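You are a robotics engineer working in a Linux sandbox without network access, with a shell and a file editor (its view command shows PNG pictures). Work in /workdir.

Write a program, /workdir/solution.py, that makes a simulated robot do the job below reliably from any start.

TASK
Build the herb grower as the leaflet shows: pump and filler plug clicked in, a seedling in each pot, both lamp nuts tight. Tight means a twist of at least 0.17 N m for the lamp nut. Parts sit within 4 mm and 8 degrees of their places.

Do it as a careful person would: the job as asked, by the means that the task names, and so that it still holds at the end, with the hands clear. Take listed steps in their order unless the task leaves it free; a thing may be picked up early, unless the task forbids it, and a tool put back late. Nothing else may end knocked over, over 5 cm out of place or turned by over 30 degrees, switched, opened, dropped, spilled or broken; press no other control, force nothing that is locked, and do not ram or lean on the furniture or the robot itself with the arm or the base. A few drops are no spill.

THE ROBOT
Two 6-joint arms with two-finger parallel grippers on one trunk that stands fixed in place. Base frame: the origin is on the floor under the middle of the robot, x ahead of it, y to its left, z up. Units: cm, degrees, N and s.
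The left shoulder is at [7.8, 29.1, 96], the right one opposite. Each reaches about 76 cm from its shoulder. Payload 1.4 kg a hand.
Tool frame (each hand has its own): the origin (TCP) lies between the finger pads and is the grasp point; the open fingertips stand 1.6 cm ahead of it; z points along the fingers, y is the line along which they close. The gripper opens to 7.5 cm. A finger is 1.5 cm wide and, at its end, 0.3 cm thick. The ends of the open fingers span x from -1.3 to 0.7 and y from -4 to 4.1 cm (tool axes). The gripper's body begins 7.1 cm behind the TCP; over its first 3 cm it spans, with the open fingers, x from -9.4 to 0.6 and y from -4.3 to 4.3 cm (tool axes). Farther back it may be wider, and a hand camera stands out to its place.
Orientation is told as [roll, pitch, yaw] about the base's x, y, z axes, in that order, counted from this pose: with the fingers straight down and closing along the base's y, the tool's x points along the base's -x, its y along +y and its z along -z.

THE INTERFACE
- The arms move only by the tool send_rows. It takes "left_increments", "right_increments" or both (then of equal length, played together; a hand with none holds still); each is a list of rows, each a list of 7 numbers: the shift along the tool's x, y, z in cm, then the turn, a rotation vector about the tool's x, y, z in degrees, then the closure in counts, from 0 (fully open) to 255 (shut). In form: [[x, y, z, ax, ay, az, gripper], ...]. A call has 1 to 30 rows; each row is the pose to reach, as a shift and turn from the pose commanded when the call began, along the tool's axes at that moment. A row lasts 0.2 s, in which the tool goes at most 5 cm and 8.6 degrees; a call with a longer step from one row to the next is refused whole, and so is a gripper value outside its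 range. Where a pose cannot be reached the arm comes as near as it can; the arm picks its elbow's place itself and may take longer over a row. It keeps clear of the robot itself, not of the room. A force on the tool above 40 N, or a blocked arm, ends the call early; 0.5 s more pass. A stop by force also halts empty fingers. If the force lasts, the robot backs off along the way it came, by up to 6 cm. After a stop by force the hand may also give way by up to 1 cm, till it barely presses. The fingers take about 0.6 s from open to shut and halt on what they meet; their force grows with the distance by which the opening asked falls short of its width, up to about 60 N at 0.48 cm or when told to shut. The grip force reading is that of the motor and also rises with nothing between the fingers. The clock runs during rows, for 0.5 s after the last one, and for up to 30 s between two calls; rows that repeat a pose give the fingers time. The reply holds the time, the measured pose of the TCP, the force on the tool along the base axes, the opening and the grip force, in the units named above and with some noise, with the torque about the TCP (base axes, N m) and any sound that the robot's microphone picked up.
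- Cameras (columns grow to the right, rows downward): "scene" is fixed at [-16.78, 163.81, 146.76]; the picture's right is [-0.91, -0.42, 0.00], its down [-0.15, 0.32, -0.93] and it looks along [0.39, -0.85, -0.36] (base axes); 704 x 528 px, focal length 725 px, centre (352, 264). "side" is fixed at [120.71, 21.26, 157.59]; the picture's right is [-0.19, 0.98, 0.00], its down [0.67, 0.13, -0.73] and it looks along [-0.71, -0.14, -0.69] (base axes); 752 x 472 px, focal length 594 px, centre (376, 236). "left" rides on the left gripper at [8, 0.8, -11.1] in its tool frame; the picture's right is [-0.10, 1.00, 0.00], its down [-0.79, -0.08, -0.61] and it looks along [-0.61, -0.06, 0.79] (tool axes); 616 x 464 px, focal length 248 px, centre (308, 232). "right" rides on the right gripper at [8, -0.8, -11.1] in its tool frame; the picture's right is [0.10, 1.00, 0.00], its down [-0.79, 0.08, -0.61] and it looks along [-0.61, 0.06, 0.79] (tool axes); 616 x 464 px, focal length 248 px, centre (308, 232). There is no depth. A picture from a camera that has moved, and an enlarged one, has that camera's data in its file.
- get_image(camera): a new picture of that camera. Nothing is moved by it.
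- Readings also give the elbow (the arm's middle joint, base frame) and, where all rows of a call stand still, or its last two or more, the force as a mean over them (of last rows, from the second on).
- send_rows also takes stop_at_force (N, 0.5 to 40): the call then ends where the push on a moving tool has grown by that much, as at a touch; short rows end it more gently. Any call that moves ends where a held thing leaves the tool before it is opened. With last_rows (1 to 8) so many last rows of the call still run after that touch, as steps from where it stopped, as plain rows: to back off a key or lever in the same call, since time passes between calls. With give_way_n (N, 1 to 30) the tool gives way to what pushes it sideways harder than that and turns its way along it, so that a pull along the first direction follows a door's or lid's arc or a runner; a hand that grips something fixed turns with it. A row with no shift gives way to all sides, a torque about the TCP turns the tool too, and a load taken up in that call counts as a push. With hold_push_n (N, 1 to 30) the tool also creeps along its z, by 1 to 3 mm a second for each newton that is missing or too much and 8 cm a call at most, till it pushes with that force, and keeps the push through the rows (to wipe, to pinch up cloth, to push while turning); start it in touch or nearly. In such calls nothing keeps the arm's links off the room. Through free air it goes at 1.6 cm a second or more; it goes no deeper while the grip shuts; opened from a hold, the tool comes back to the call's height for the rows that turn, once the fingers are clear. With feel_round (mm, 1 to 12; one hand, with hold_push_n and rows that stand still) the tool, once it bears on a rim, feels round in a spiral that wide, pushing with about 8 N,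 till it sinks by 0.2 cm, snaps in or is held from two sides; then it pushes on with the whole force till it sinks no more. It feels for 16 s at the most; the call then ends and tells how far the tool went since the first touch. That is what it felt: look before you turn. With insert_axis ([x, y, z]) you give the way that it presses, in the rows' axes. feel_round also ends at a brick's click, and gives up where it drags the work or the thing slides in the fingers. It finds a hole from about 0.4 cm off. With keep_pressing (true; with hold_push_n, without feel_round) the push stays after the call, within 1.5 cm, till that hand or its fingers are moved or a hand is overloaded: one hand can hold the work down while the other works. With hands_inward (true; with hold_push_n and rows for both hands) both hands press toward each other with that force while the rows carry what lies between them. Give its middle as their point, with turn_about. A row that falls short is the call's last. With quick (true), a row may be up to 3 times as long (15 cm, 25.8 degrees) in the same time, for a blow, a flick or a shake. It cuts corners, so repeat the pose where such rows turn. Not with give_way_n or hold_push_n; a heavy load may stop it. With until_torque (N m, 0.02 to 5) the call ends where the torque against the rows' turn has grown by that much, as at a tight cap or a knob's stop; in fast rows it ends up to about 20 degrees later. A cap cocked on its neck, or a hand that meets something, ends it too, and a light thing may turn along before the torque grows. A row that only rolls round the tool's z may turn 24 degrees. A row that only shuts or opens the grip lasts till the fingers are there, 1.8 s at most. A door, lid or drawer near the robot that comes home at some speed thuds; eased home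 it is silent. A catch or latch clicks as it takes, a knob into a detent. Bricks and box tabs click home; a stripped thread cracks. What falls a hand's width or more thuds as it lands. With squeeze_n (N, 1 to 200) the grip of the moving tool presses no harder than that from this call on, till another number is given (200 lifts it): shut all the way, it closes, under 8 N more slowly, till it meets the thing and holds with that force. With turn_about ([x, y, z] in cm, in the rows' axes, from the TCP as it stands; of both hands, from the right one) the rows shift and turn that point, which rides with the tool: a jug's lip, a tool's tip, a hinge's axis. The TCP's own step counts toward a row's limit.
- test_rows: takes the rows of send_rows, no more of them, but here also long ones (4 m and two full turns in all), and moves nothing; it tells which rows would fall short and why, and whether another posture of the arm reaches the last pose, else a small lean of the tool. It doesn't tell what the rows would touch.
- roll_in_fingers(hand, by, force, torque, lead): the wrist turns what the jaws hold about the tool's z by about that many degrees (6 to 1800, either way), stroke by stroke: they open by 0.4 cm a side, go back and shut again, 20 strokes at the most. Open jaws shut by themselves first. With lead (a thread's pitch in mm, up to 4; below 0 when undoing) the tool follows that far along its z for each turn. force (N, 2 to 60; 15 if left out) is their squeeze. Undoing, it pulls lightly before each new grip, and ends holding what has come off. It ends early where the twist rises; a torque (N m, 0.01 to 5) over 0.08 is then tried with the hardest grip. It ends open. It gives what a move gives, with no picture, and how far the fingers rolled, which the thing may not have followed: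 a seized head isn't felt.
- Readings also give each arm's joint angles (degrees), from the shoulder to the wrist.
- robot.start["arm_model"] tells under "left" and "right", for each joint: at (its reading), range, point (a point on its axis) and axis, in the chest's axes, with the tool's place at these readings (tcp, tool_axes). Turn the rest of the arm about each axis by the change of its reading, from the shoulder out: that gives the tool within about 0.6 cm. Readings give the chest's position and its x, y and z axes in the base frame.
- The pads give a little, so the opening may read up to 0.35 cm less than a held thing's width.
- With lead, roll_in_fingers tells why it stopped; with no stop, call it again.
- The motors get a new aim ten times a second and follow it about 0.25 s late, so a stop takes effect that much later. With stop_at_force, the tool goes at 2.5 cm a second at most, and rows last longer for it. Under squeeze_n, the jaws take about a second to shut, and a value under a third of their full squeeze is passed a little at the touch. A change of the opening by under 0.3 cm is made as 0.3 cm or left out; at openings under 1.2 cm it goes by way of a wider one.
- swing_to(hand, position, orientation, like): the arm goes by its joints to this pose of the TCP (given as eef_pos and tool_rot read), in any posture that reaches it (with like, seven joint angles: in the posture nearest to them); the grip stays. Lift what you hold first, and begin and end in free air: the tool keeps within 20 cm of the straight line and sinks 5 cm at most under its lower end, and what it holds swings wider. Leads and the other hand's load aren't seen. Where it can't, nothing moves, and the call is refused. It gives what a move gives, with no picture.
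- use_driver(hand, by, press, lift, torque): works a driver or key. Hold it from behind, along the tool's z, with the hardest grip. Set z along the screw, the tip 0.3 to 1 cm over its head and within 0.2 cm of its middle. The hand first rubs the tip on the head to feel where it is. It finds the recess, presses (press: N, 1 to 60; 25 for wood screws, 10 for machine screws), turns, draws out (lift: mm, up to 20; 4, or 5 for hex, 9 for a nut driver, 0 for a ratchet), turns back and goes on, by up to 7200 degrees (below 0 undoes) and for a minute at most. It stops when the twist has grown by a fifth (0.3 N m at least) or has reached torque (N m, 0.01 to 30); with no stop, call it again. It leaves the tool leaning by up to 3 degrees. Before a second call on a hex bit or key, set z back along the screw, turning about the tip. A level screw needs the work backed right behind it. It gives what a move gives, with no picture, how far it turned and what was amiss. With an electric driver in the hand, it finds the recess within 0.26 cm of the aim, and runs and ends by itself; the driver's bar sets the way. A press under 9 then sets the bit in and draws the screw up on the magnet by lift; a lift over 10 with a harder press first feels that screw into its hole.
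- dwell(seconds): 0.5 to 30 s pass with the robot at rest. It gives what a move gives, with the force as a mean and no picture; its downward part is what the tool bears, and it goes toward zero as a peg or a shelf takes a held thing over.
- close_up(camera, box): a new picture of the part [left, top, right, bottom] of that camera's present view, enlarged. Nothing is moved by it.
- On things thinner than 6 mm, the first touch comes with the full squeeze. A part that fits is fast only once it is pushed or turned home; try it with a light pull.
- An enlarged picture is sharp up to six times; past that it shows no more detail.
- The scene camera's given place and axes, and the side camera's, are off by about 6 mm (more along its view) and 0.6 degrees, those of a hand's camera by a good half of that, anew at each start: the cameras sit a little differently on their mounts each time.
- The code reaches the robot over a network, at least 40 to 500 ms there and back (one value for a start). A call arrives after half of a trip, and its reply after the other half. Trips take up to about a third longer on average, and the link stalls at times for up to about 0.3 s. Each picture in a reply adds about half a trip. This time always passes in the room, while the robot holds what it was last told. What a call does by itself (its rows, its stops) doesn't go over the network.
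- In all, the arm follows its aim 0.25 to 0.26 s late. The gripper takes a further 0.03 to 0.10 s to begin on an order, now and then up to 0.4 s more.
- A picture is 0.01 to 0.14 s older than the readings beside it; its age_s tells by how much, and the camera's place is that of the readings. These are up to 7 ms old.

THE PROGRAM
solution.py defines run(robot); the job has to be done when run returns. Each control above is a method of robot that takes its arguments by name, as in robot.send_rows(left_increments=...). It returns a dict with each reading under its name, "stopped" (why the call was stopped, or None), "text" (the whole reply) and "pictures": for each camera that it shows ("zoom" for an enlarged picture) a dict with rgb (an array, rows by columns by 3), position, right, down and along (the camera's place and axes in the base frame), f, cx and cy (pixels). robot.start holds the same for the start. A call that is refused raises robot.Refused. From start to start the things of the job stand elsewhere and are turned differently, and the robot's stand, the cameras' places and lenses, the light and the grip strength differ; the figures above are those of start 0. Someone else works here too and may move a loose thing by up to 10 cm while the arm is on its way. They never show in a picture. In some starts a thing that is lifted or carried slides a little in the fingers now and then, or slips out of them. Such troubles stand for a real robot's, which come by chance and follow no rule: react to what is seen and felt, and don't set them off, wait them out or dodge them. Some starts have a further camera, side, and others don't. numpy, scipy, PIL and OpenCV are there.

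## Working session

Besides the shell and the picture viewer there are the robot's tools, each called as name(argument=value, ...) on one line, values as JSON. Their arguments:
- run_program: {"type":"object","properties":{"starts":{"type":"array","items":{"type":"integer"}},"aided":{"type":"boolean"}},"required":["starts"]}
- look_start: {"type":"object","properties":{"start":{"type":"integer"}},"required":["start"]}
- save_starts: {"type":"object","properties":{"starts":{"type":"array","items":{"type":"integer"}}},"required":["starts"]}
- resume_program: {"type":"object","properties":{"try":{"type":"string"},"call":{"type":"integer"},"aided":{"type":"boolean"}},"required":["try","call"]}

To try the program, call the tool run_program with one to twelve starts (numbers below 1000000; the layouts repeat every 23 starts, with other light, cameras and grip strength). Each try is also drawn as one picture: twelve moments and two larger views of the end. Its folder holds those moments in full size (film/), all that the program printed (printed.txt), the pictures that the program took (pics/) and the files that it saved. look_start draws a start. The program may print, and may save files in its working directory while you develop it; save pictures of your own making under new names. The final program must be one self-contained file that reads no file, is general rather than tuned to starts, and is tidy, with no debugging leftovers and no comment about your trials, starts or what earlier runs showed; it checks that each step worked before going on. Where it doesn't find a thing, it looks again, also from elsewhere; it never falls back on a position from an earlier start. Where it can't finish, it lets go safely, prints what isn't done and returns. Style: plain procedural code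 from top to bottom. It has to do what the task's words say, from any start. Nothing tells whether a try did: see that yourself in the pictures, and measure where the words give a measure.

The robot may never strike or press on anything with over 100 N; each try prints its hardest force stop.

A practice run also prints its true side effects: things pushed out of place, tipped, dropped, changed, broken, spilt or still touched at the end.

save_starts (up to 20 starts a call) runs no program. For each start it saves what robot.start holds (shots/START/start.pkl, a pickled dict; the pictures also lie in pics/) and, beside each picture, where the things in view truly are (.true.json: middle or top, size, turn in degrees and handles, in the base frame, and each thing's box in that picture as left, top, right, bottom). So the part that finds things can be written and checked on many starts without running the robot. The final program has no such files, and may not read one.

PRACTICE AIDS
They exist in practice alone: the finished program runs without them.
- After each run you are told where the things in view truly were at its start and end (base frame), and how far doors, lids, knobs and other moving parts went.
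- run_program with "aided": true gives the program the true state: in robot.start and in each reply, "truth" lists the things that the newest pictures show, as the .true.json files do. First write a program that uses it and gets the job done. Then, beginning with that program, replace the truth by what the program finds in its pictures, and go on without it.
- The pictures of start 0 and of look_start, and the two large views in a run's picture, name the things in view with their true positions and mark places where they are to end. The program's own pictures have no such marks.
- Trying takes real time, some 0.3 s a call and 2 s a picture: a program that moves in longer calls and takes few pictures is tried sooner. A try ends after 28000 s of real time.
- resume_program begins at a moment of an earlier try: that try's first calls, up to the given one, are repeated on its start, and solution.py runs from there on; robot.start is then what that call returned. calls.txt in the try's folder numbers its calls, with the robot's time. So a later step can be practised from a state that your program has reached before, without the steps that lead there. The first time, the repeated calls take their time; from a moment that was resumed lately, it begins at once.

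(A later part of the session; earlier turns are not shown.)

run_program(starts=[100,101,102,103,104,105,106,107,108,109,110,111], aided=true)

```text
start 100: the program ran to its end; ended at 1829 s after 887 calls; force stops 0; side effects: none; picture: runs/053_start100/film.png
truly, at the start (base frame, cm): grower tank middle [52.0, 17.5, 77.9], turned -90.0 degrees; pot deck middle [64.5, 44.5, 76.4], turned -90.0 degrees; grow pot middle [40.1, 65.3, 76.1], turned -12.0 degrees; seedling plug middle [44.6, -32.2, 77.3], turned 141.0 degrees; grow pot middle [55.3, 45.7, 77.0], turned -116.0 degrees; seedling plug middle [64.5, -25.8, 77.3], turned -85.0 degrees; grow pot middle [41.1, 32.5, 77.0], turned -118.0 degrees; seedling plug middle [52.3, -5.5, 78.2], turned -123.0 degrees; grow pot middle [35.7, 43.6, 75.8], turned 75.0 degrees; seedling plug middle [38.2, -29.9, 77.3], turned -33.0 degrees; lamp post middle [60.6, -12.5, 76.4], turned -90.0 degrees; lamp post middle [60.6, -19.0, 76.4], turned -90.0 degrees; lamp bar middle [66.8, 10.0, 75.7], turned -90.0 degrees; water pump middle [51.7, 63.3, 75.3], turned 84.0 degrees; filler plug middle [46.0, 47.5, 75.8], turned -90.0 degrees; lamp nut middle [40.0, -12.4, 75.5], turned 8.0 degrees
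truly, at the end (base frame, cm): grower tank middle [52.7, 17.5, 77.9], turned -87.0 degrees; pot deck middle [52.7, 17.5, 81.7], turned -87.0 degrees; grow pot middle [53.0, 12.3, 80.2], turned -106.0 degrees; seedling plug middle [52.9, 12.3, 81.8], turned -110.0 degrees; grow pot middle [52.0, 28.0, 80.2], turned 166.0 degrees; seedling plug middle [53.2, 6.9, 81.8], turned -97.0 degrees; grow pot middle [53.2, 6.9, 80.2], turned 47.0 degrees; seedling plug middle [52.1, 28.0, 81.8], turned -37.0 degrees; grow pot middle [52.4, 22.6, 80.2], turned -96.0 degrees; seedling plug middle [52.5, 22.5, 81.8], turned 43.0 degrees; lamp post middle [53.4, 2.3, 85.9], turned -2.0 degrees; lamp post middle [51.9, 32.7, 85.9], turned -92.0 degrees; lamp bar middle [52.8, 17.4, 93.1], turned -87.0 degrees; water pump middle [52.7, 17.5, 77.9], turned -116.0 degrees; filler plug middle [52.7, 17.5, 83.6], turned 48.0 degrees; lamp nut middle [51.9, 32.7, 94.2], turned 31.0 degrees
real 3456 s, cpu 512 s, 346 MB

start 101: the program ran to its end; ended at 1669 s after 812 calls; force stops 0; side effects: none; picture: runs/053_start101/film.png
truly, at the start (base frame, cm): grower tank middle [52.0, 17.5, 77.9], turned -90.0 degrees; pot deck middle [64.5, 44.5, 76.4], turned -90.0 degrees; grow pot middle [38.6, 62.8, 76.1], turned 116.0 degrees; seedling plug middle [39.2, -19.5, 78.2], turned -28.0 degrees; grow pot middle [54.0, 48.0, 77.0], turned -90.0 degrees; seedling plug middle [54.7, -22.8, 78.2], turned -92.0 degrees; grow pot middle [39.7, 16.0, 77.0], turned 60.0 degrees; seedling plug middle [38.1, -30.4, 77.3], turned 59.0 degrees; grow pot middle [34.7, 27.1, 75.8], turned 100.0 degrees; seedling plug middle [51.5, -29.8, 77.3], turned -74.0 degrees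; lamp post middle [60.6, -12.5, 76.4], turned -90.0 degrees; lamp post middle [60.6, -19.0, 76.4], turned -90.0 degrees; lamp bar middle [66.8, 10.0, 75.7], turned -90.0 degrees; water pump middle [34.5, 51.7, 75.3], turned -157.0 degrees; filler plug middle [44.2, 49.8, 75.8], turned -14.0 degrees; lamp nut middle [62.2, -22.6, 75.5], turned -109.0 degrees
truly, at the end (base frame, cm): grower tank middle [52.0, 17.5, 77.9], turned -90.0 degrees; pot deck middle [51.9, 17.4, 81.7], turned -90.0 degrees; grow pot middle [52.0, 12.2, 80.2], turned 55.0 degrees; seedling plug middle [52.0, 28.0, 81.8], turned -19.0 degrees; grow pot middle [52.0, 28.0, 80.2], turned 170.0 degrees; seedling plug middle [51.8, 6.9, 81.8], turned -104.0 degrees; grow pot middle [51.8, 6.8, 80.2], turned 59.0 degrees; seedling plug middle [52.1, 22.6, 81.8], turned 97.0 degrees; grow pot middle [52.0, 22.6, 80.2], turned -144.0 degrees; seedling plug middle [52.1, 12.2, 81.8], turned -55.0 degrees; lamp post middle [52.0, 32.7, 85.9], turned -94.0 degrees; lamp post middle [52.0, 2.3, 85.9], turned -95.0 degrees; lamp bar middle [52.1, 17.5, 93.1], turned -90.0 degrees; water pump middle [52.0, 17.5, 77.9], turned 145.0 degrees; filler plug middle [51.9, 17.4, 83.6], turned 67.0 degrees; lamp nut middle [52.0, 2.3, 94.2], turned -100.0 degrees
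real 3272 s, cpu 353 s, 343 MB

start 102: the program ran to its end; ended at 1423 s after 761 calls; force stops 0; side effects: none; picture: runs/053_start102/film.png
truly, at the start (base frame, cm): grower tank middle [52.0, 12.5, 77.9], turned -90.0 degrees; pot deck middle [64.5, 39.5, 76.4], turned -90.0 degrees; grow pot middle [41.7, 52.6, 77.0], turned 126.0 degrees; seedling plug middle [33.9, -21.0, 75.5], turned 94.0 degrees; grow pot middle [51.3, 44.5, 77.0], turned 101.0 degrees; seedling plug middle [49.7, -9.2, 78.2], turned 106.0 degrees; grow pot middle [54.0, 35.0, 77.0], turned -90.0 degrees; seedling plug middle [56.1, -8.5, 78.2], turned 64.0 degrees; grow pot middle [35.7, 34.9, 76.1], turned 77.0 degrees; seedling plug middle [34.0, -26.1, 75.5], turned -93.0 degrees; lamp post middle [60.6, -17.5, 76.4], turned -90.0 degrees; lamp post middle [60.6, -24.0, 76.4], turned -90.0 degrees; lamp bar middle [66.8, 5.0, 75.7], turned -90.0 degrees; water pump middle [53.8, 58.2, 75.3], turned -76.0 degrees; filler plug middle [41.6, 45.5, 75.8], turned 145.0 degrees; lamp nut middle [55.5, -37.7, 74.6], turned -50.0 degrees
truly, at the end (base frame, cm): grower tank middle [51.9, 12.5, 77.9], turned -90.0 degrees; pot deck middle [52.0, 12.5, 81.7], turned -91.0 degrees; grow pot middle [51.7, 1.9, 80.2], turned 125.0 degrees; seedling plug middle [51.8, 7.2, 81.8], turned -52.0 degrees; grow pot middle [52.0, 23.1, 80.2], turned 18.0 degrees; seedling plug middle [52.0, 23.1, 81.8], turned 114.0 degrees; grow pot middle [52.0, 17.8, 80.2], turned -172.0 degrees; seedling plug middle [52.0, 17.9, 81.8], turned 54.0 degrees; grow pot middle [51.9, 7.3, 80.2], turned -89.0 degrees; seedling plug middle [51.7, 2.0, 81.8], turned 33.0 degrees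; lamp post middle [51.8, -2.7, 85.9], turned -96.0 degrees; lamp post middle [52.0, 27.7, 85.9], turned -95.0 degrees; lamp bar middle [52.0, 12.4, 93.1], turned -90.0 degrees; water pump middle [51.9, 12.5, 77.9], turned -135.0 degrees; filler plug middle [52.0, 12.5, 83.6], turned -105.0 degrees; lamp nut middle [51.8, -2.7, 94.2], turned 13.0 degrees
real 2942 s, cpu 368 s, 298 MB

start 103: the program ran to its end; ended at 1435 s after 808 calls; force stops 0; side effects: none; picture: runs/053_start103/film.png
truly, at the start (base frame, cm): grower tank middle [52.0, 7.5, 77.9], turned -90.0 degrees; pot deck middle [64.5, 34.5, 76.4], turned -90.0 degrees; grow pot middle [55.0, 48.2, 77.0], turned -57.0 degrees; seedling plug middle [40.7, -28.8, 78.2], turned 148.0 degrees; grow pot middle [54.0, 39.8, 77.0], turned -140.0 degrees; seedling plug middle [40.0, -33.7, 78.2], turned -6.0 degrees; grow pot middle [39.2, 25.0, 77.0], turned 110.0 degrees; seedling plug middle [36.2, -18.2, 77.3], turned 134.0 degrees; grow pot middle [40.3, 13.1, 77.0], turned -90.0 degrees; seedling plug middle [39.0, -40.4, 77.3], turned 99.0 degrees; lamp post middle [60.6, -22.5, 76.4], turned -90.0 degrees; lamp post middle [60.6, -29.0, 76.4], turned -90.0 degrees; lamp bar middle [66.8, 0.0, 75.7], turned -90.0 degrees; water pump middle [42.8, 45.7, 76.2], turned 143.0 degrees; filler plug middle [45.7, 39.9, 75.8], turned 43.0 degrees; lamp nut middle [53.5, -15.0, 75.5], turned -90.0 degrees
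truly, at the end (base frame, cm): grower tank middle [52.0, 7.5, 77.9], turned -90.0 degrees; pot deck middle [51.9, 7.4, 81.7], turned -90.0 degrees; grow pot middle [52.0, 18.1, 80.2], turned -80.0 degrees; seedling plug middle [51.9, 12.5, 81.8], turned -103.0 degrees; grow pot middle [52.0, 12.6, 80.2], turned 132.0 degrees; seedling plug middle [51.8, 2.5, 81.8], turned 54.0 degrees; grow pot middle [51.8, 2.3, 80.2], turned 99.0 degrees; seedling plug middle [52.0, 18.2, 81.8], turned 163.0 degrees; grow pot middle [52.0, -3.1, 80.2], turned 169.0 degrees; seedling plug middle [52.1, -3.2, 81.8], turned 100.0 degrees; lamp post middle [52.0, 22.7, 85.9], turned -94.0 degrees; lamp post middle [52.0, -7.7, 85.9], turned -5.0 degrees; lamp bar middle [51.9, 7.6, 93.1], turned -90.0 degrees; water pump middle [52.0, 7.5, 77.9], turned -145.0 degrees; filler plug middle [51.9, 7.4, 83.6], turned 152.0 degrees; lamp nut middle [52.0, 22.7, 94.2], turned -68.0 degrees
real 2929 s, cpu 367 s, 508 MB

start 104: the program ran to its end; ended at 2151 s after 1134 calls; force stops 0; side effects: none; picture: runs/053_start104/film.png
truly, at the start (base frame, cm): grower tank middle [52.0, 7.5, 77.9], turned -90.0 degrees; pot deck middle [64.5, 34.5, 76.4], turned -90.0 degrees; grow pot middle [53.8, 49.0, 77.0], turned -82.0 degrees; seedling plug middle [55.9, -34.3, 78.2], turned -50.0 degrees; grow pot middle [54.2, 41.9, 77.0], turned -126.0 degrees; seedling plug middle [36.3, -22.8, 77.3], turned 45.0 degrees; grow pot middle [42.4, 19.1, 77.0], turned 158.0 degrees; seedling plug middle [65.4, -43.4, 75.5], turned 43.0 degrees; grow pot middle [55.8, 32.0, 77.0], turned 82.0 degrees; seedling plug middle [57.4, -37.9, 75.5], turned 153.0 degrees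; lamp post middle [60.6, -22.5, 76.4], turned -90.0 degrees; lamp post middle [60.6, -29.0, 76.4], turned -90.0 degrees; lamp bar middle [66.8, 0.0, 75.7], turned -90.0 degrees; water pump middle [49.1, 56.1, 75.3], turned 61.0 degrees; filler plug middle [46.0, 37.5, 75.8], turned -90.0 degrees; lamp nut middle [49.3, -41.4, 74.6], turned 124.0 degrees
truly, at the end (base frame, cm): grower tank middle [52.0, 7.5, 77.9], turned -90.0 degrees; pot deck middle [51.9, 7.4, 81.7], turned -90.0 degrees; grow pot middle [52.0, 17.9, 80.2], turned 171.0 degrees; seedling plug middle [51.9, 12.7, 81.8], turned 30.0 degrees; grow pot middle [52.0, 2.3, 80.2], turned -153.0 degrees; seedling plug middle [52.0, 18.0, 81.8], turned 75.0 degrees; grow pot middle [51.9, -3.0, 80.2], turned 70.0 degrees; seedling plug middle [52.0, -3.0, 81.8], turned -167.0 degrees; grow pot middle [52.0, 12.7, 80.2], turned 75.0 degrees; seedling plug middle [52.1, 2.2, 81.8], turned 169.0 degrees; lamp post middle [52.0, 22.7, 85.9], turned -95.0 degrees; lamp post middle [52.0, -7.7, 85.9], turned -5.0 degrees; lamp bar middle [52.0, 7.4, 93.1], turned -90.0 degrees; water pump middle [52.0, 7.5, 77.9], turned -156.0 degrees; filler plug middle [51.9, 7.4, 83.6], turned 137.0 degrees; lamp nut middle [52.0, 22.7, 94.2], turned 80.0 degrees
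real 3855 s, cpu 553 s, 512 MB

start 105: the program ran to its end; ended at 1612 s after 766 calls; force stops 0; side effects: none; picture: runs/053_start105/film.png
truly, at the start (base frame, cm): grower tank middle [52.0, 12.5, 77.9], turned -90.0 degrees; pot deck middle [64.5, 39.5, 76.4], turned -90.0 degrees; grow pot middle [51.7, 53.8, 77.0], turned 113.0 degrees; seedling plug middle [39.2, -19.2, 78.2], turned -7.0 degrees; grow pot middle [54.1, 40.2, 77.0], turned -60.0 degrees; seedling plug middle [52.7, -37.3, 77.3], turned -141.0 degrees; grow pot middle [36.9, 23.3, 76.1], turned 99.0 degrees; seedling plug middle [66.1, -31.0, 77.3], turned -164.0 degrees; grow pot middle [37.0, 34.7, 76.1], turned -74.0 degrees; seedling plug middle [39.2, -26.2, 78.2], turned -109.0 degrees; lamp post middle [60.6, -17.5, 76.4], turned -90.0 degrees; lamp post middle [60.6, -24.0, 76.4], turned -90.0 degrees; lamp bar middle [66.8, 5.0, 75.7], turned -90.0 degrees; water pump middle [40.9, 56.7, 75.6], turned 112.0 degrees; filler plug middle [38.1, 47.4, 75.3], turned -59.0 degrees; lamp nut middle [39.7, -11.2, 75.5], turned 141.0 degrees
truly, at the end (base frame, cm): grower tank middle [52.0, 12.5, 77.9], turned -90.0 degrees; pot deck middle [51.9, 12.4, 81.7], turned -90.0 degrees; grow pot middle [52.0, 23.1, 80.2], turned 32.0 degrees; seedling plug middle [52.0, 23.0, 81.8], turned -4.0 degrees; grow pot middle [52.0, 17.7, 80.2], turned -74.0 degrees; seedling plug middle [51.9, 7.2, 81.8], turned -74.0 degrees; grow pot middle [51.9, 1.8, 80.2], turned -15.0 degrees; seedling plug middle [51.9, 1.7, 81.8], turned -91.0 degrees; grow pot middle [51.9, 7.2, 80.2], turned -119.0 degrees; seedling plug middle [51.9, 17.6, 81.8], turned -80.0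 degrees; lamp post middle [52.0, -2.7, 85.9], turned -95.0 degrees; lamp post middle [52.0, 27.7, 85.9], turned -95.0 degrees; lamp bar middle [52.0, 12.4, 93.1], turned -90.0 degrees; water pump middle [52.0, 12.5, 77.9], turned -13.0 degrees; filler plug middle [51.9, 12.4, 83.6], turned 178.0 degrees; lamp nut middle [52.0, 27.7, 94.2], turned 177.0 degrees
real 3050 s, cpu 354 s, 334 MB

start 106: the program ran to its end; ended at 1463 s after 714 calls; force stops 0; side effects: none; picture: runs/053_start106/film.png
truly, at the start (base frame, cm): grower tank middle [52.0, 7.5, 77.9], turned -90.0 degrees; pot deck middle [64.5, 34.5, 76.4], turned -90.0 degrees; grow pot middle [45.5, 54.4, 76.1], turned 81.0 degrees; seedling plug middle [56.3, -40.7, 77.3], turned 6.0 degrees; grow pot middle [54.0, 38.0, 77.0], turned -90.0 degrees; seedling plug middle [63.7, -33.0, 78.2], turned 0.0 degrees; grow pot middle [36.2, 24.0, 76.1], turned -12.0 degrees; seedling plug middle [55.1, -32.7, 78.2], turned 180.0 degrees; grow pot middle [36.8, 33.4, 76.1], turned -173.0 degrees; seedling plug middle [37.8, -36.1, 77.3], turned 101.0 degrees; lamp post middle [60.6, -22.5, 76.4], turned -90.0 degrees; lamp post middle [60.6, -29.0, 76.4], turned -90.0 degrees; lamp bar middle [66.8, 0.0, 75.7], turned -90.0 degrees; water pump middle [42.1, 46.0, 76.2], turned 148.0 degrees; filler plug middle [46.6, 39.2, 75.8], turned -176.0 degrees; lamp nut middle [41.2, -18.0, 75.5], turned -68.0 degrees
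truly, at the end (base frame, cm): grower tank middle [52.0, 7.5, 77.9], turned -90.0 degrees; pot deck middle [51.9, 7.4, 81.7], turned -90.0 degrees; grow pot middle [52.0, 12.6, 80.2], turned -7.0 degrees; seedling plug middle [51.9, 2.3, 81.8], turned 87.0 degrees; grow pot middle [51.9, 18.0, 80.2], turned -170.0 degrees; seedling plug middle [52.0, -3.3, 81.8], turned 81.0 degrees; grow pot middle [51.9, -3.3, 80.2], turned -102.0 degrees; seedling plug middle [52.1, 12.5, 81.8], turned -161.0 degrees; grow pot middle [51.8, 2.3, 80.2], turned 177.0 degrees; seedling plug middle [51.9, 18.0, 81.8], turned 90.0 degrees; lamp post middle [52.0, 22.7, 85.9], turned -95.0 degrees; lamp post middle [52.0, -7.7, 85.9], turned -94.0 degrees; lamp bar middle [52.0, 7.5, 93.1], turned -90.0 degrees; water pump middle [52.0, 7.5, 77.9], turned -135.0 degrees; filler plug middle [51.9, 7.4, 83.6], turned -19.0 degrees; lamp nut middle [52.0, 22.7, 94.2], turned -53.0 degrees
real 2835 s, cpu 314 s, 301 MB

start 107: the program ran to its end; ended at 1482 s after 797 calls; force stops 0; side effects: none; picture: runs/053_start107/film.png
truly, at the start (base frame, cm): grower tank middle [52.0, 7.5, 77.9], turned -90.0 degrees; pot deck middle [64.5, 34.5, 76.4], turned -90.0 degrees; grow pot middle [39.8, 43.1, 77.0], turned -147.0 degrees; seedling plug middle [50.1, -18.7, 78.2], turned 10.0 degrees; grow pot middle [52.1, 35.6, 77.0], turned 82.0 degrees; seedling plug middle [63.7, -38.2, 77.3], turned 18.0 degrees; grow pot middle [36.3, 22.7, 76.1], turned 169.0 degrees; seedling plug middle [41.2, -26.8, 78.2], turned -150.0 degrees; grow pot middle [55.2, 27.5, 77.0], turned 90.0 degrees; seedling plug middle [50.5, -42.3, 77.3], turned -144.0 degrees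; lamp post middle [60.6, -22.5, 76.4], turned -90.0 degrees; lamp post middle [60.6, -29.0, 76.4], turned -90.0 degrees; lamp bar middle [66.8, 0.0, 75.7], turned -90.0 degrees; water pump middle [45.5, 51.9, 75.3], turned 69.0 degrees; filler plug middle [40.0, 34.8, 75.8], turned 33.0 degrees; lamp nut middle [57.2, -37.8, 74.6], turned 57.0 degrees
truly, at the end (base frame, cm): grower tank middle [52.0, 7.5, 77.9], turned -90.0 degrees; pot deck middle [51.9, 7.5, 81.7], turned -90.0 degrees; grow pot middle [51.9, 2.4, 80.2], turned 113.0 degrees; seedling plug middle [52.1, 18.2, 81.8], turned 18.0 degrees; grow pot middle [52.1, 18.2, 80.2], turned -14.0 degrees; seedling plug middle [51.7, -3.0, 81.8], turned 85.0 degrees; grow pot middle [51.7, -3.1, 80.2], turned -172.0 degrees; seedling plug middle [52.0, 12.7, 81.8], turned -28.0 degrees; grow pot middle [52.0, 12.7, 80.2], turned -1.0 degrees; seedling plug middle [52.0, 2.4, 81.8], turned -76.0 degrees; lamp post middle [52.0, 22.7, 85.9], turned -95.0 degrees; lamp post middle [51.9, -7.7, 85.9], turned -95.0 degrees; lamp bar middle [52.0, 7.4, 93.1], turned -90.0 degrees; water pump middle [52.0, 7.5, 77.9], turned -13.0 degrees; filler plug middle [51.9, 7.5, 83.6], turned -61.0 degrees; lamp nut middle [51.9, -7.7, 94.2], turned 114.0 degrees
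real 2954 s, cpu 351 s, 346 MB

start 108: the program ran to its end; ended at 1654 s after 751 calls; force stops 0; side effects: none; picture: runs/053_start108/film.png
truly, at the start (base frame, cm): grower tank middle [52.0, 17.5, 77.9], turned -90.0 degrees; pot deck middle [64.5, 44.5, 76.4], turned -90.0 degrees; grow pot middle [44.0, 63.6, 75.8], turned -33.0 degrees; seedling plug middle [54.8, -33.8, 77.3], turned -48.0 degrees; grow pot middle [34.3, 48.0, 75.8], turned -99.0 degrees; seedling plug middle [36.6, -20.8, 77.3], turned -38.0 degrees; grow pot middle [42.6, 33.8, 77.0], turned 52.0 degrees; seedling plug middle [60.4, -3.4, 78.2], turned -30.0 degrees; grow pot middle [34.6, 25.9, 75.8], turned -54.0 degrees; seedling plug middle [45.3, -30.1, 77.3], turned -153.0 degrees; lamp post middle [60.6, -12.5, 76.4], turned -90.0 degrees; lamp post middle [60.6, -19.0, 76.4], turned -90.0 degrees; lamp bar middle [66.8, 10.0, 75.7], turned -90.0 degrees; water pump middle [50.8, 59.0, 76.2], turned 28.0 degrees; filler plug middle [49.4, 47.9, 75.8], turned 133.0 degrees; lamp nut middle [42.0, -15.6, 75.5], turned -95.0 degrees
truly, at the end (base frame, cm): grower tank middle [52.0, 17.5, 77.9], turned -90.0 degrees; pot deck middle [51.9, 17.4, 81.7], turned -90.0 degrees; grow pot middle [51.9, 22.6, 80.2], turned -135.0 degrees; seedling plug middle [51.9, 6.7, 81.8], turned 47.0 degrees; grow pot middle [51.9, 12.3, 80.2], turned 135.0 degrees; seedling plug middle [52.0, 27.9, 81.8], turned -7.0 degrees; grow pot middle [51.9, 6.8, 80.2], turned 169.0 degrees; seedling plug middle [51.8, 22.6, 81.8], turned -21.0 degrees; grow pot middle [51.9, 28.0, 80.2], turned 85.0 degrees; seedling plug middle [51.9, 12.4, 81.8], turned -68.0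 degrees; lamp post middle [52.0, 2.3, 85.9], turned -95.0 degrees; lamp post middle [52.0, 32.7, 85.9], turned -95.0 degrees; lamp bar middle [52.1, 17.4, 93.1], turned -90.0 degrees; water pump middle [52.0, 17.5, 77.9], turned 78.0 degrees; filler plug middle [51.9, 17.4, 83.6], turned -45.0 degrees; lamp nut middle [52.0, 2.3, 94.2], turned -43.0 degrees
real 3099 s, cpu 336 s, 347 MB

start 109: the program ran to its end; ended at 1462 s after 768 calls; force stops 0; side effects: none; picture: runs/053_start109/film.png
truly, at the start (base frame, cm): grower tank middle [52.0, 7.5, 77.9], turned -90.0 degrees; pot deck middle [64.5, 34.5, 76.4], turned -90.0 degrees; grow pot middle [47.8, 56.4, 76.1], turned -29.0 degrees; seedling plug middle [64.3, -34.2, 78.2], turned -150.0 degrees; grow pot middle [52.1, 41.4, 77.0], turned -86.0 degrees; seedling plug middle [40.0, -24.6, 78.2], turned 41.0 degrees; grow pot middle [41.5, 21.8, 77.0], turned -49.0 degrees; seedling plug middle [57.3, -12.7, 78.2], turned -17.0 degrees; grow pot middle [54.5, 30.5, 77.0], turned 54.0 degrees; seedling plug middle [42.6, -42.8, 77.3], turned -17.0 degrees; lamp post middle [60.6, -22.5, 76.4], turned -90.0 degrees; lamp post middle [60.6, -29.0, 76.4], turned -90.0 degrees; lamp bar middle [66.8, 0.0, 75.7], turned -90.0 degrees; water pump middle [44.0, 44.3, 76.2], turned -107.0 degrees; filler plug middle [38.1, 42.1, 75.3], turned 100.0 degrees; lamp nut middle [51.5, -35.2, 75.2], turned -116.0 degrees
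truly, at the end (base frame, cm): grower tank middle [51.8, 7.6, 77.9], turned -90.0 degrees; pot deck middle [51.7, 7.5, 81.7], turned -90.0 degrees; grow pot middle [51.7, 18.2, 80.2], turned -31.0 degrees; seedling plug middle [51.7, -3.2, 81.8], turned -107.0 degrees; grow pot middle [51.8, 2.4, 80.2], turned 172.0 degrees; seedling plug middle [51.8, 18.3, 81.8], turned 58.0 degrees; grow pot middle [51.8, -3.2, 80.2], turned -140.0 degrees; seedling plug middle [51.9, 2.4, 81.8], turned -9.0 degrees; grow pot middle [51.7, 12.8, 80.2], turned -26.0 degrees; seedling plug middle [51.7, 12.8, 81.8], turned 40.0 degrees; lamp post middle [51.8, 22.8, 85.9], turned -93.0 degrees; lamp post middle [51.8, -7.6, 85.9], turned -95.0 degrees; lamp bar middle [51.9, 7.5, 93.1], turned -90.0 degrees; water pump middle [51.8, 7.6, 77.9], turned -86.0 degrees; filler plug middle [51.7, 7.5, 83.6], turned -31.0 degrees; lamp nut middle [51.8, -7.6, 94.2], turned -77.0 degrees
real 2946 s, cpu 339 s, 312 MB

start 110: the program ran to its end; ended at 1294 s after 715 calls; force stops 0; side effects: none; picture: runs/053_start110/film.png
truly, at the start (base frame, cm): grower tank middle [52.0, 12.5, 77.9], turned -90.0 degrees; pot deck middle [64.5, 39.5, 76.4], turned -90.0 degrees; grow pot middle [43.6, 60.9, 76.1], turned 38.0 degrees; seedling plug middle [49.7, -29.3, 78.2], turned 156.0 degrees; grow pot middle [54.0, 43.0, 77.0], turned -90.0 degrees; seedling plug middle [42.9, -21.4, 78.2], turned 84.0 degrees; grow pot middle [54.0, 35.0, 77.0], turned -90.0 degrees; seedling plug middle [54.0, -39.2, 77.3], turned 57.0 degrees; grow pot middle [41.0, 23.7, 77.0], turned 45.0 degrees; seedling plug middle [66.5, -31.4, 77.3], turned -50.0 degrees;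 lamp post middle [60.6, -17.5, 76.4], turned -90.0 degrees; lamp post middle [60.6, -24.0, 76.4], turned -90.0 degrees; lamp bar middle [66.8, 5.0, 75.7], turned -90.0 degrees; water pump middle [52.2, 59.8, 75.3], turned 161.0 degrees; filler plug middle [37.9, 44.1, 75.0], turned 53.0 degrees; lamp nut middle [37.1, -20.1, 74.6], turned -26.0 degrees
truly, at the end (base frame, cm): grower tank middle [52.0, 12.5, 77.9], turned -90.0 degrees; pot deck middle [52.0, 12.5, 81.7], turned -90.0 degrees; grow pot middle [52.1, 17.8, 80.2], turned 31.0 degrees; seedling plug middle [51.9, 17.8, 81.8], turned -98.0 degrees; grow pot middle [52.1, 23.0, 80.2], turned -179.0 degrees; seedling plug middle [52.1, 23.0, 81.8], turned 87.0 degrees; grow pot middle [52.1, 7.3, 80.2], turned -160.0 degrees; seedling plug middle [52.2, 7.3, 81.8], turned 68.0 degrees; grow pot middle [51.9, 2.0, 80.2], turned 60.0 degrees; seedling plug middle [52.0, 2.0, 81.8], turned 27.0 degrees; lamp post middle [52.0, 27.7, 85.9], turned -95.0 degrees; lamp post middle [52.0, -2.7, 85.9], turned -94.0 degrees; lamp bar middle [52.1, 12.4, 93.1], turned -90.0 degrees; water pump middle [52.0, 12.5, 77.9], turned 90.0 degrees; filler plug middle [52.0, 12.5, 83.6], turned -67.0 degrees; lamp nut middle [52.0, 27.7, 94.2], turned -5.0 degrees
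real 2745 s, cpu 325 s, 524 MB

start 111: the program ran to its end; ended at 1813 s after 970 calls; force stops 0; side effects: hg plug3 broken; picture: runs/053_start111/film.png
truly, at the start (base frame, cm): grower tank middle [52.0, 7.5, 77.9], turned -90.0 degrees; pot deck middle [64.5, 34.5, 76.4], turned -90.0 degrees; grow pot middle [43.3, 54.6, 76.1], turned 88.0 degrees; seedling plug middle [41.8, -43.3, 77.3], turned 122.0 degrees; grow pot middle [54.6, 35.8, 77.0], turned 103.0 degrees; seedling plug middle [37.3, -24.2, 77.3], turned -57.0 degrees; grow pot middle [42.5, 12.5, 77.0], turned -10.0 degrees; seedling plug middle [61.6, -40.1, 75.5], turned -171.0 degrees; grow pot middle [35.0, 27.0, 75.8], turned -77.0 degrees; seedling plug middle [51.0, -12.9, 78.2], turned -64.0 degrees; lamp post middle [60.6, -22.5, 76.4], turned -90.0 degrees; lamp post middle [60.6, -29.0, 76.4], turned -90.0 degrees; lamp bar middle [66.8, 0.0, 75.7], turned -90.0 degrees; water pump middle [53.6, 54.6, 75.3], turned -16.0 degrees; filler plug middle [37.9, 35.3, 75.0], turned 79.0 degrees; lamp nut middle [39.1, -34.0, 75.5], turned -127.0 degrees
truly, at the end (base frame, cm): grower tank middle [51.9, 7.5, 77.9], turned -90.0 degrees; pot deck middle [51.9, 7.6, 81.7], turned -90.0 degrees; grow pot middle [51.9, 2.4, 80.2], turned 78.0 degrees; seedling plug middle [51.7, 12.9, 81.8], turned -138.0 degrees; grow pot middle [51.8, 18.2, 80.2], turned 118.0 degrees; seedling plug middle [51.8, 18.2, 81.8], turned -34.0 degrees; grow pot middle [51.9, -3.1, 80.2], turned -28.0 degrees; seedling plug middle [51.8, 2.3, 81.8], turned -32.0 degrees; grow pot middle [51.8, 12.8, 80.2], turned 0.0 degrees; seedling plug middle [52.0, -3.0, 81.8], turned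 -15.0 degrees; lamp post middle [52.0, 22.7, 85.9], turned -95.0 degrees; lamp post middle [51.9, -7.7, 85.9], turned -5.0 degrees; lamp bar middle [51.9, 7.4, 93.1], turned -90.0 degrees; water pump middle [51.9, 7.5, 77.9], turned -81.0 degrees; filler plug middle [51.9, 7.6, 83.6], turned -60.0 degrees; lamp nut middle [52.0, 22.7, 94.2], turned 32.0 degrees
real 3239 s, cpu 426 s, 526 MB
```

```bash
cd /workdir && for d in runs/053_*; do echo "== $d $(grep -h END $d/log.txt)"; grep -h -E "TROUBLE|SLIPPED|Error" $d/log.txt | cut -c1-110; done
```

```text
== runs/053_start100 [885 1828s] END 0
[432 800s] TROUBLE stopped in row 9 (left hand): the held thing left the tool; the commanded pose is now the m
[487 928s] TROUBLE the post isn't where it was
[502 984s] TROUBLE the post isn't where it was
[516 1031s] TROUBLE the post isn't where it was
[564 1150s] TROUBLE the fingers missed the post
[659 1330s]   SLIPPED 0.88 (0.8353995809403034, 3.561078125657585)
== runs/053_start101 [810 1668s] END 0
[563 1094s]   SLIPPED 0.93 (0.6535585340399069, 1.864417303046592)
[662 1335s] TROUBLE stopped in row 11 (left hand): the held thing left the tool; the commanded pose is now the
== runs/053_start102 [759 1422s] END 0
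[162 290s] TROUBLE the fingers missed the plug
[184 326s]   SLIPPED 0.84 (0.44126480959727205, 26.68043588374156)
[535 963s]   SLIPPED 0.89 (0.5228394066771628, 3.471087537975748)
== runs/053_start103 [806 1435s] END 0
[169 290s] TROUBLE the plug isn't where it was
== runs/053_start104 [1132 2151s] END 0
[392 680s] TROUBLE stopped in row 8 (right hand): the held thing left the tool; the commanded pose is now the 
[397 689s]   SLIPPED 0.84 (3.77293073721967, 42.266845818375955)
[397 689s] TROUBLE the seedling can't be put there as it is held
[572 990s] TROUBLE the post doesn't sit on its seat
[692 1248s] TROUBLE the post doesn't go into its seat
[768 1425s] TROUBLE stopped in row 6 (left hand): the held thing left the tool; the commanded pose is now the 
[784 1459s] TROUBLE the post isn't where it was
[797 1488s] TROUBLE the post isn't where it was
[810 1519s] TROUBLE the post isn't where it was
[860 1614s] TROUBLE a pose is out of the right arm's reach
[867 1622s] TROUBLE a pose is out of the right arm's reach
== runs/053_start105 [764 1611s] END 0
== runs/053_start106 [712 1462s] END 0
== runs/053_start107 [795 1482s] END 0
[518 920s] TROUBLE a pose is out of the right arm's reach
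== runs/053_start108 [749 1653s] END 0
[544 1144s] TROUBLE the nut lies otherwise than it seemed to
== runs/053_start109 [766 1461s] END 0
[495 905s] TROUBLE stopped in row 3 (right hand): the held thing left the tool; the commanded pose is now the 
[655 1227s] TROUBLE the nut isn't where it was
== runs/053_start110 [713 1294s] END 0
== runs/053_start111 [968 1812s] END 0
[92 182s]   SLIPPED 0.56 (2.3713987504164304, 5.4733202937351)
[94 184s]   SLIPPED 0.92 (1.2725419499980342, 27.39559383767295)
[380 655s] TROUBLE the fingers missed the seedling
[446 779s] TROUBLE the seedling isn't where it was
[479 842s] TROUBLE the seedling can't be found
[514 898s] TROUBLE the fingers missed the seedling
[552 966s] TROUBLE the seedling can't be found
[665 1193s]   SLIPPED 0.92 (1.1094046931777928, 4.246034872510074)
[748 1349s] TROUBLE the nut isn't where it was
```

```bash
cd /workdir && awk -F'[][ ]' '$2>=368 && $2<=382' runs/053_start111/log.txt | grep -v WATCH | cut -c1-170; echo ...; awk '/^\[38[1-9]/{p=1} /^\[6[0-9][0-9]/{p=0} p' runs/053_start111/log.txt | grep -v -E "WATCH|home|refit tank|kept|^Trouble" | cut -c1-170 | head -90
```

```text
[368 640s]    fingers 3.19 0.1 [ 0.02  0.03 -0.01]
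[369 642s]    fingers 2.79 0.0 [-1.01 -0.28  0.17]
[370 643s]    fingers 3.11 0.1 [0.67 0.01 0.02]
[371 644s]    fingers 2.79 0.1 [-0.13  0.12 -0.08]
[372 646s]    fingers 3.11 0.0 [ 0.16  0.06 -0.17]
[373 647s]    fingers 2.71 0.0 [-0.63  0.19 -0.23]
[374 648s]    fingers 3.11 0.0 [ 0.41 -0.19 -0.21]
[375 648s]    fingers 2.79 0.0 [-0.58  0.19 -0.15]
[376 650s]    fingers 3.11 0.1 [ 0.13 -0.17 -0.12]
[377 651s]    fingers 2.79 0.1 [-0.29 -0.01 -0.13]
[378 652s]    fingers 3.11 0.0 [ 0.01  0.08 -0.09]
[379 653s]    fingers 2.71 0.0 [-0.08  0.06  0.  ]
[380 655s]    fingers 4.41 0.1 [ 0.15  0.1  -0.26]
[380 655s] TROUBLE the fingers missed the seedling
[380 655s] kept STEP
...
      [ 50.84 -12.72  78.14] 4 seedling 1 g1.7 s0.18 m0.62| seedling 1 g1.7 s0.18 m0.62| seedling 177 g1.8 s0.19 m0.53|
      [ 45.84 -31.95  74.89] 2 seedling 39 g0.8 s0.39 m0.73| seedling 36 g-0.0 s-0.01 m0.88| seedling 139 g-0.1 s-0.93 m0.00|
      [ 46.12 -26.9   74.02] 3 seedling 148 g0.6 s0.17 m0.81| seedling 40 g0.7 s0.28 m0.00| seedling 58 g0.3 s0.12 m0.00|
      [ 50.87 -12.78  78.35] 6 seedling 2 g1.9 s0.20 m0.64| seedling 1 g1.9 s0.20 m0.62| seedling 1 g1.9 s0.20 m0.62|
      [ 45.68 -31.82  74.78] 4 seedling 46 g0.4 s0.23 m0.00| seedling 53 g0.2 s0.30 m0.00| seedling 147 g0.1 s0.16 m0.00|
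      [ 45.88 -26.16  72.91] 6 seedling 166 g0.1 s0.40 m0.00| seedling 40 g0.0 s0.00 m0.00| seedling 139 g0.0 s0.00 m0.00|
[413 710s] looked 14 missing ['seedling'] post err [-0.19  0.02 -0.11] tilt 90.0/90
[413 710s] take seedling right 24.83 [ 61.4  -40.09  75.45] tilt 79 tool [ 0.25 -0.   -0.97] rest False
[416 724s]   refit seedling n179 m0.95 w0.77 err [-0.13  0.06 -0.05] tilt 80.1/80 |
[420 728s]    fingers 3.19 0.0 [-3.11  1.18  0.43]
    STOP stopped in row 1 (right hand): the held thing left the tool; the commanded pose is now the measured one
[422 730s]    fingers 2.88 3.8 [-0.2  0.7  0.2]
[426 739s]   refit seedling n181 m0.85 w0.94 err [-0.02  0.09 -0.01] tilt 0.7/1 | pot n219 m0.98 w0.93 err [ 0.01  0.1  -0.  ] tilt 0.1/0 |
[426 739s]   slip? held 0.85
[428 744s] down [ 0.11  0.19  0.08 -0.04 -0.44  0.18] [-0.1 -0.8  0.5]
[429 745s]    fingers 3.78 0.1 [ 0.05 -0.09  0.11]
[430 746s]    fingers 3.78 0.1 [-0.39  0.01  0.08]
[433 747s]   refit seedling n111 m0.93 w0.92 err [ 0.05  0.08 -0.01] tilt 1.9/0 | tank n75 m0.46 w0.31 err [0.08 0.05 0.  ] tilt 0.1/0 |
[433 747s] seat seedling [-0.1  -0.05  0.07] [-0.34  1.81  0.13]
      [ 50.93 -12.75  77.99] 4 seedling 1 g4.1 s0.37 m0.71| seedling 91 g-0.3 s-0.02 m0.27| seedling 76 g-0.3 s-0.02 m0.27|
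      [73.06 64.71 76.51] 2 seedling 78 g-1.3 s-0.16 m0.15| seedling 87 g-1.5 s-0.16 m0.28| seedling 73 g-1.6 s-0.18 m0.35|
      [63.23 66.21 76.35] 2 seedling 77 g-1.3 s-0.18 m0.20| seedling 81 g-1.8 s-0.20 m0.29| seedling 76 g-1.8 s-0.21 m0.36|
      [ 50.93 -12.76  78.02] 4 seedling 1 g4.1 s0.37 m0.73| seedling 91 g-0.3 s-0.02 m0.27| seedling 72 g-0.4 s-0.03 m0.31|
[443 768s] looked 4 missing [] seedling err [-0.06  0.03 -0.04] tilt 0.0/0
[443 768s] take seedling right 19.19 [ 50.94 -12.77  78.16] tilt 0 tool [ 0.3   0.3  -0.91] rest False
[446 779s]   refit seedling n191 m0.46 w0.11 err [-0.31  0.06 -0.04] tilt 0.8/0 |
[446 779s] TROUBLE the seedling isn't where it was
      [ 32.32 -12.    77.26] 3 seedling 26 g-0.7 s-0.05 m0.21| seedling 83 g-0.7 s-0.06 m0.23| seedling 75 g-0.8 s-0.06 m0.19|
      [ 51.   -12.78  77.84] 4 seedling 3 g2.8 s0.27 m0.56| seedling 94 g-2.2 s-0.15 m0.24| seedling 95 g-2.3 s-0.15 m0.23|
      [ 30.82 -11.54  76.13] 3 seedling 77 g-0.5 s-0.04 m0.13| seedling 78 g-0.7 s-0.06 m0.22| seedling 24 g-0.8 s-0.06 m0.19|
      [ 51.01 -12.79  77.83] 4 seedling 3 g2.8 s0.26 m0.56| seedling 55 g-1.9 s-0.13 m0.35| seedling 96 g-2.3 s-0.15 m0.25|
      [ 30.81 -11.55  76.11] 3 seedling 78 g-0.5 s-0.04 m0.13| seedling 81 g-0.8 s-0.06 m0.22| seedling 22 g-0.8 s-0.07 m0.21|
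      [ 50.96 -12.77  77.9 ] 4 seedling 2 g2.8 s0.27 m0.59| seedling 95 g-2.3 s-0.15 m0.25| seedling 96 g-2.3 s-0.15 m0.25|
      [ 50.95 -12.77  77.9 ] 4 seedling 2 g2.8 s0.28 m0.65| seedling 2 g2.9 s0.29 m0.58| seedling 4 g2.9 s0.29 m0.56|
      [54.22 -5.94 74.38] 4 seedling 89 g0.8 s0.50 m0.22| seedling 63 g1.1 s0.37 m0.00| seedling 40 g1.1 s0.39 m0.00|
      [ 45.63 -25.51  74.48] 2 seedling 47 g0.2 s0.27 m0.00| seedling 179 g0.0 s0.00 m0.00| seedling 0 g0.0 s0.00 m0.00|
[468 826s] resync (0.9654161358604122, 0.7867642624506034)
      [ 50.94 -12.76  78.16] 6 seedling 1 g2.9 s0.27 m0.62| seedling 93 g-1.3 s-0.09 m0.20| seedling 81 g-2.1 s-0.14 m0.25|
      [ 50.93 -12.76  78.17] 6 seedling 1 g2.9 s0.27 m0.60| seedling 93 g-1.3 s-0.09 m0.20| seedling 79 g-2.1 s-0.14 m0.23|
      [ 50.94 -12.76  78.16] 6 seedling 1 g2.9 s0.27 m0.62| seedling 92 g-1.3 s-0.09 m0.19| seedling 79 g-2.1 s-0.14 m0.25|
      [ 50.94 -12.75  78.13] 6 seedling 1 g3.0 s0.31 m0.64| seedling 0 g2.8 s0.29 m0.66| seedling 2 g2.9 s0.29 m0.53|
      [53.77 -6.43 74.53] 6 seedling 53 g0.7 s0.35 m0.33| seedling 5 g0.6 s0.21 m0.17| seedling 89 g0.7 s0.33 m0.06|
[479 842s] looked 14 missing ['seedling'] post err [-0.19  0.02 -0.11] tilt 90.0/90
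[479 842s] TROUBLE the seedling can't be found
      [ 50.87 -12.73  77.96] 4 seedling 1 g3.7 s0.33 m0.58| seedling 78 g-0.7 s-0.05 m0.32| seedling 95 g-0.8 s-0.05 m0.28|
      [ 50.92 -12.77  77.99] 4 seedling 0 g3.8 s0.34 m0.54| seedling 79 g-0.7 s-0.05 m0.32| seedling 94 g-0.7 s-0.05 m0.29|
      [ 50.86 -12.72  77.84] 4 seedling 1 g3.7 s0.34 m0.60| seedling 73 g-0.8 s-0.06 m0.24| seedling 94 g-0.8 s-0.05 m0.28|
[489 863s] looked 4 missing [] seedling err [-0.08  0.03 -0.04] tilt 0.0/0
[489 863s] take seedling right 19.2 [ 50.92 -12.77  78.16] tilt 0 tool [ 0.41  0.1  -0.91] rest False
[492 874s]   refit seedling n192 m0.34 w0.33 err [ 0.1  -0.09 -0.04] tilt 0.4/0 |
[497 880s]    fingers 3.28 0.1 [-0.11  0.1   0.26]
[498 880s]    fingers 2.88 0.2 [1.16 0.54 0.18]
[499 882s]    fingers 3.17 0.1 [-0.96 -0.23  0.2 ]
[500 883s]    fingers 2.77 0.0 [1.17 0.49 0.18]
[501 884s]    fingers 2.77 0.1 [ 0.51  0.16 -0.22]
[502 885s]    fingers 3.17 0.0 [ 1.47  0.38 -0.08]
[503 886s]    fingers 2.77 0.0 [-0.04 -0.09  0.05]
[504 887s]    fingers 3.17 0.1 [ 0.07 -0.39  0.27]
[505 888s]    fingers 2.77 0.1 [ 0.3   0.18 -0.1 ]
[506 890s]    fingers 3.09 0.0 [-0.05 -0.21 -0.17]
[507 891s]    fingers 2.77 0.1 [ 0.1  -0.22 -0.12]
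[508 892s]    fingers 3.09 0.1 [-1.33 -0.43  0.03]
[509 893s]    fingers 2.77 0.1 [ 0.31  0.28 -0.15]
[510 894s]    fingers 3.09 0.0 [-0.57 -0.44  0.14]
[511 895s]    fingers 2.69 0.5 [0.01 0.24 0.04]
[512 896s]    fingers 3.09 0.1 [-1.38 -0.33 -0.27]
[513 897s]    fingers 2.71 0.3 [0.67 0.52 0.32]
[514 898s]    fingers 4.41 0.1 [-0.74  0.08  0.11]
[514 898s] TROUBLE the fingers missed the seedling
      [ 32.07 -11.64  77.45] 3 seedling 16 g-0.7 s-0.06 m0.17| seedling 82 g-0.9 s-0.08 m0.10| seedling 77 g-0.9 s-0.07 m0.11|
      [ 32.05 -11.59  77.46] 3 seedling 17 g-0.7 s-0.06 m0.13| seedling 76 g-0.8 s-0.07 m0.11| seedling 82 g-0.9 s-0.08 m0.10|
      [ 32.05 -11.57  77.46] 3 seedling 18 g-0.7 s-0.06 m0.13| seedling 76 g-0.8 s-0.07 m0.11| seedling 82 g-0.9 s-0.08 m0.11|
      [ 50.89 -12.78  78.06] 4 seedling 0 g2.2 s0.21 m0.66| seedling 1 g2.1 s0.20 m0.66| seedling 0 g2.2 s0.21 m0.60|
      [ 44.6  -25.79  73.81] 3 seedling 145 g0.6 s0.28 m0.00| seedling 56 g0.3 s0.38 m0.00| seedling 36 g0.3 s0.33 m0.00|
      [53.94 -6.53 74.67] 4 seedling 89 g1.2 s0.44 m0.36| seedling 28 g1.2 s0.45 m0.00| seedling 56 g1.2 s0.32 m0.00|
      [ 50.9  -12.78  78.21] 6 seedling 0 g2.4 s0.22 m0.62| seedling 92 g-1.7 s-0.11 m0.25| seedling 75 g-2.0 s-0.16 m0.28|
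      [ 50.86 -12.77  78.23] 6 seedling 0 g2.4 s0.22 m0.55| seedling 92 g-1.7 s-0.12 m0.26| seedling 75 g-2.0 s-0.15 m0.27|
      [ 50.89 -12.78  78.24] 6 seedling 0 g2.4 s0.23 m0.58| seedling 93 g-1.7 s-0.12 m0.26| seedling 75 g-2.0 s-0.16 m0.25|
      [ 50.91 -12.78  78.01] 6 seedling 0 g2.6 s0.26 m0.65| seedling 1 g2.4 s0.24 m0.64| seedling 175 g2.4 s0.23 m0.52|
      [ 46.   -31.29  73.11] 5 seedling 169 g0.6 s0.35 m0.00| seedling 157 g0.2 s0.06 m0.65| seedling 40 g0.0 s0.00 m0.00|
      [ 46.2  -25.69  73.11] 6 seedling 177 g0.4 s0.18 m0.00| seedling 38 g0.1 s0.07 m0.86| seedling 40 g0.0 s0.00 m0.00|
[552 966s] looked 16 missing ['seedling'] post err [-0.19  0.02 -0.11] tilt 90.0/90
[552 966s] TROUBLE the seedling can't be found
      [ 31.61 -12.87  77.41] 2 seedling 7 g1.5 s0.11 m0.30| seedling 78 g1.4 s0.11 m0.28| seedling 83 g1.6 s0.11 m0.20|
      [ 50.97 -12.78  78.12] 4 seedling 2 g3.7 s0.34 m0.60| seedling 70 g-0.9 s-0.06 m0.26| seedling 93 g-1.0 s-0.07 m0.26|
      [ 31.63 -12.88  77.37] 2 seedling 3 g1.5 s0.12 m0.34| seedling 78 g1.4 s0.11 m0.28| seedling 83 g1.6 s0.11 m0.20|
      [ 50.94 -12.76  78.17] 4 seedling 2 g3.7 s0.34 m0.49| seedling 71 g-1.0 s-0.07 m0.22| seedling 94 g-1.1 s-0.07 m0.26|
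      [ 31.51 -12.76  77.39] 2 seedling 7 g1.4 s0.11 m0.34| seedling 78 g1.4 s0.11 m0.28| seedling 84 g1.6 s0.10 m0.20|
      [ 50.96 -12.77  78.15] 4 seedling 2 g3.7 s0.34 m0.55| seedling 71 g-1.0 s-0.07 m0.22| seedling 88 g-1.0 s-0.06 m0.24|
[562 989s] looked 4 missing [] seedling err [-0.03  0.1  -0.04] tilt 0.0/0
```

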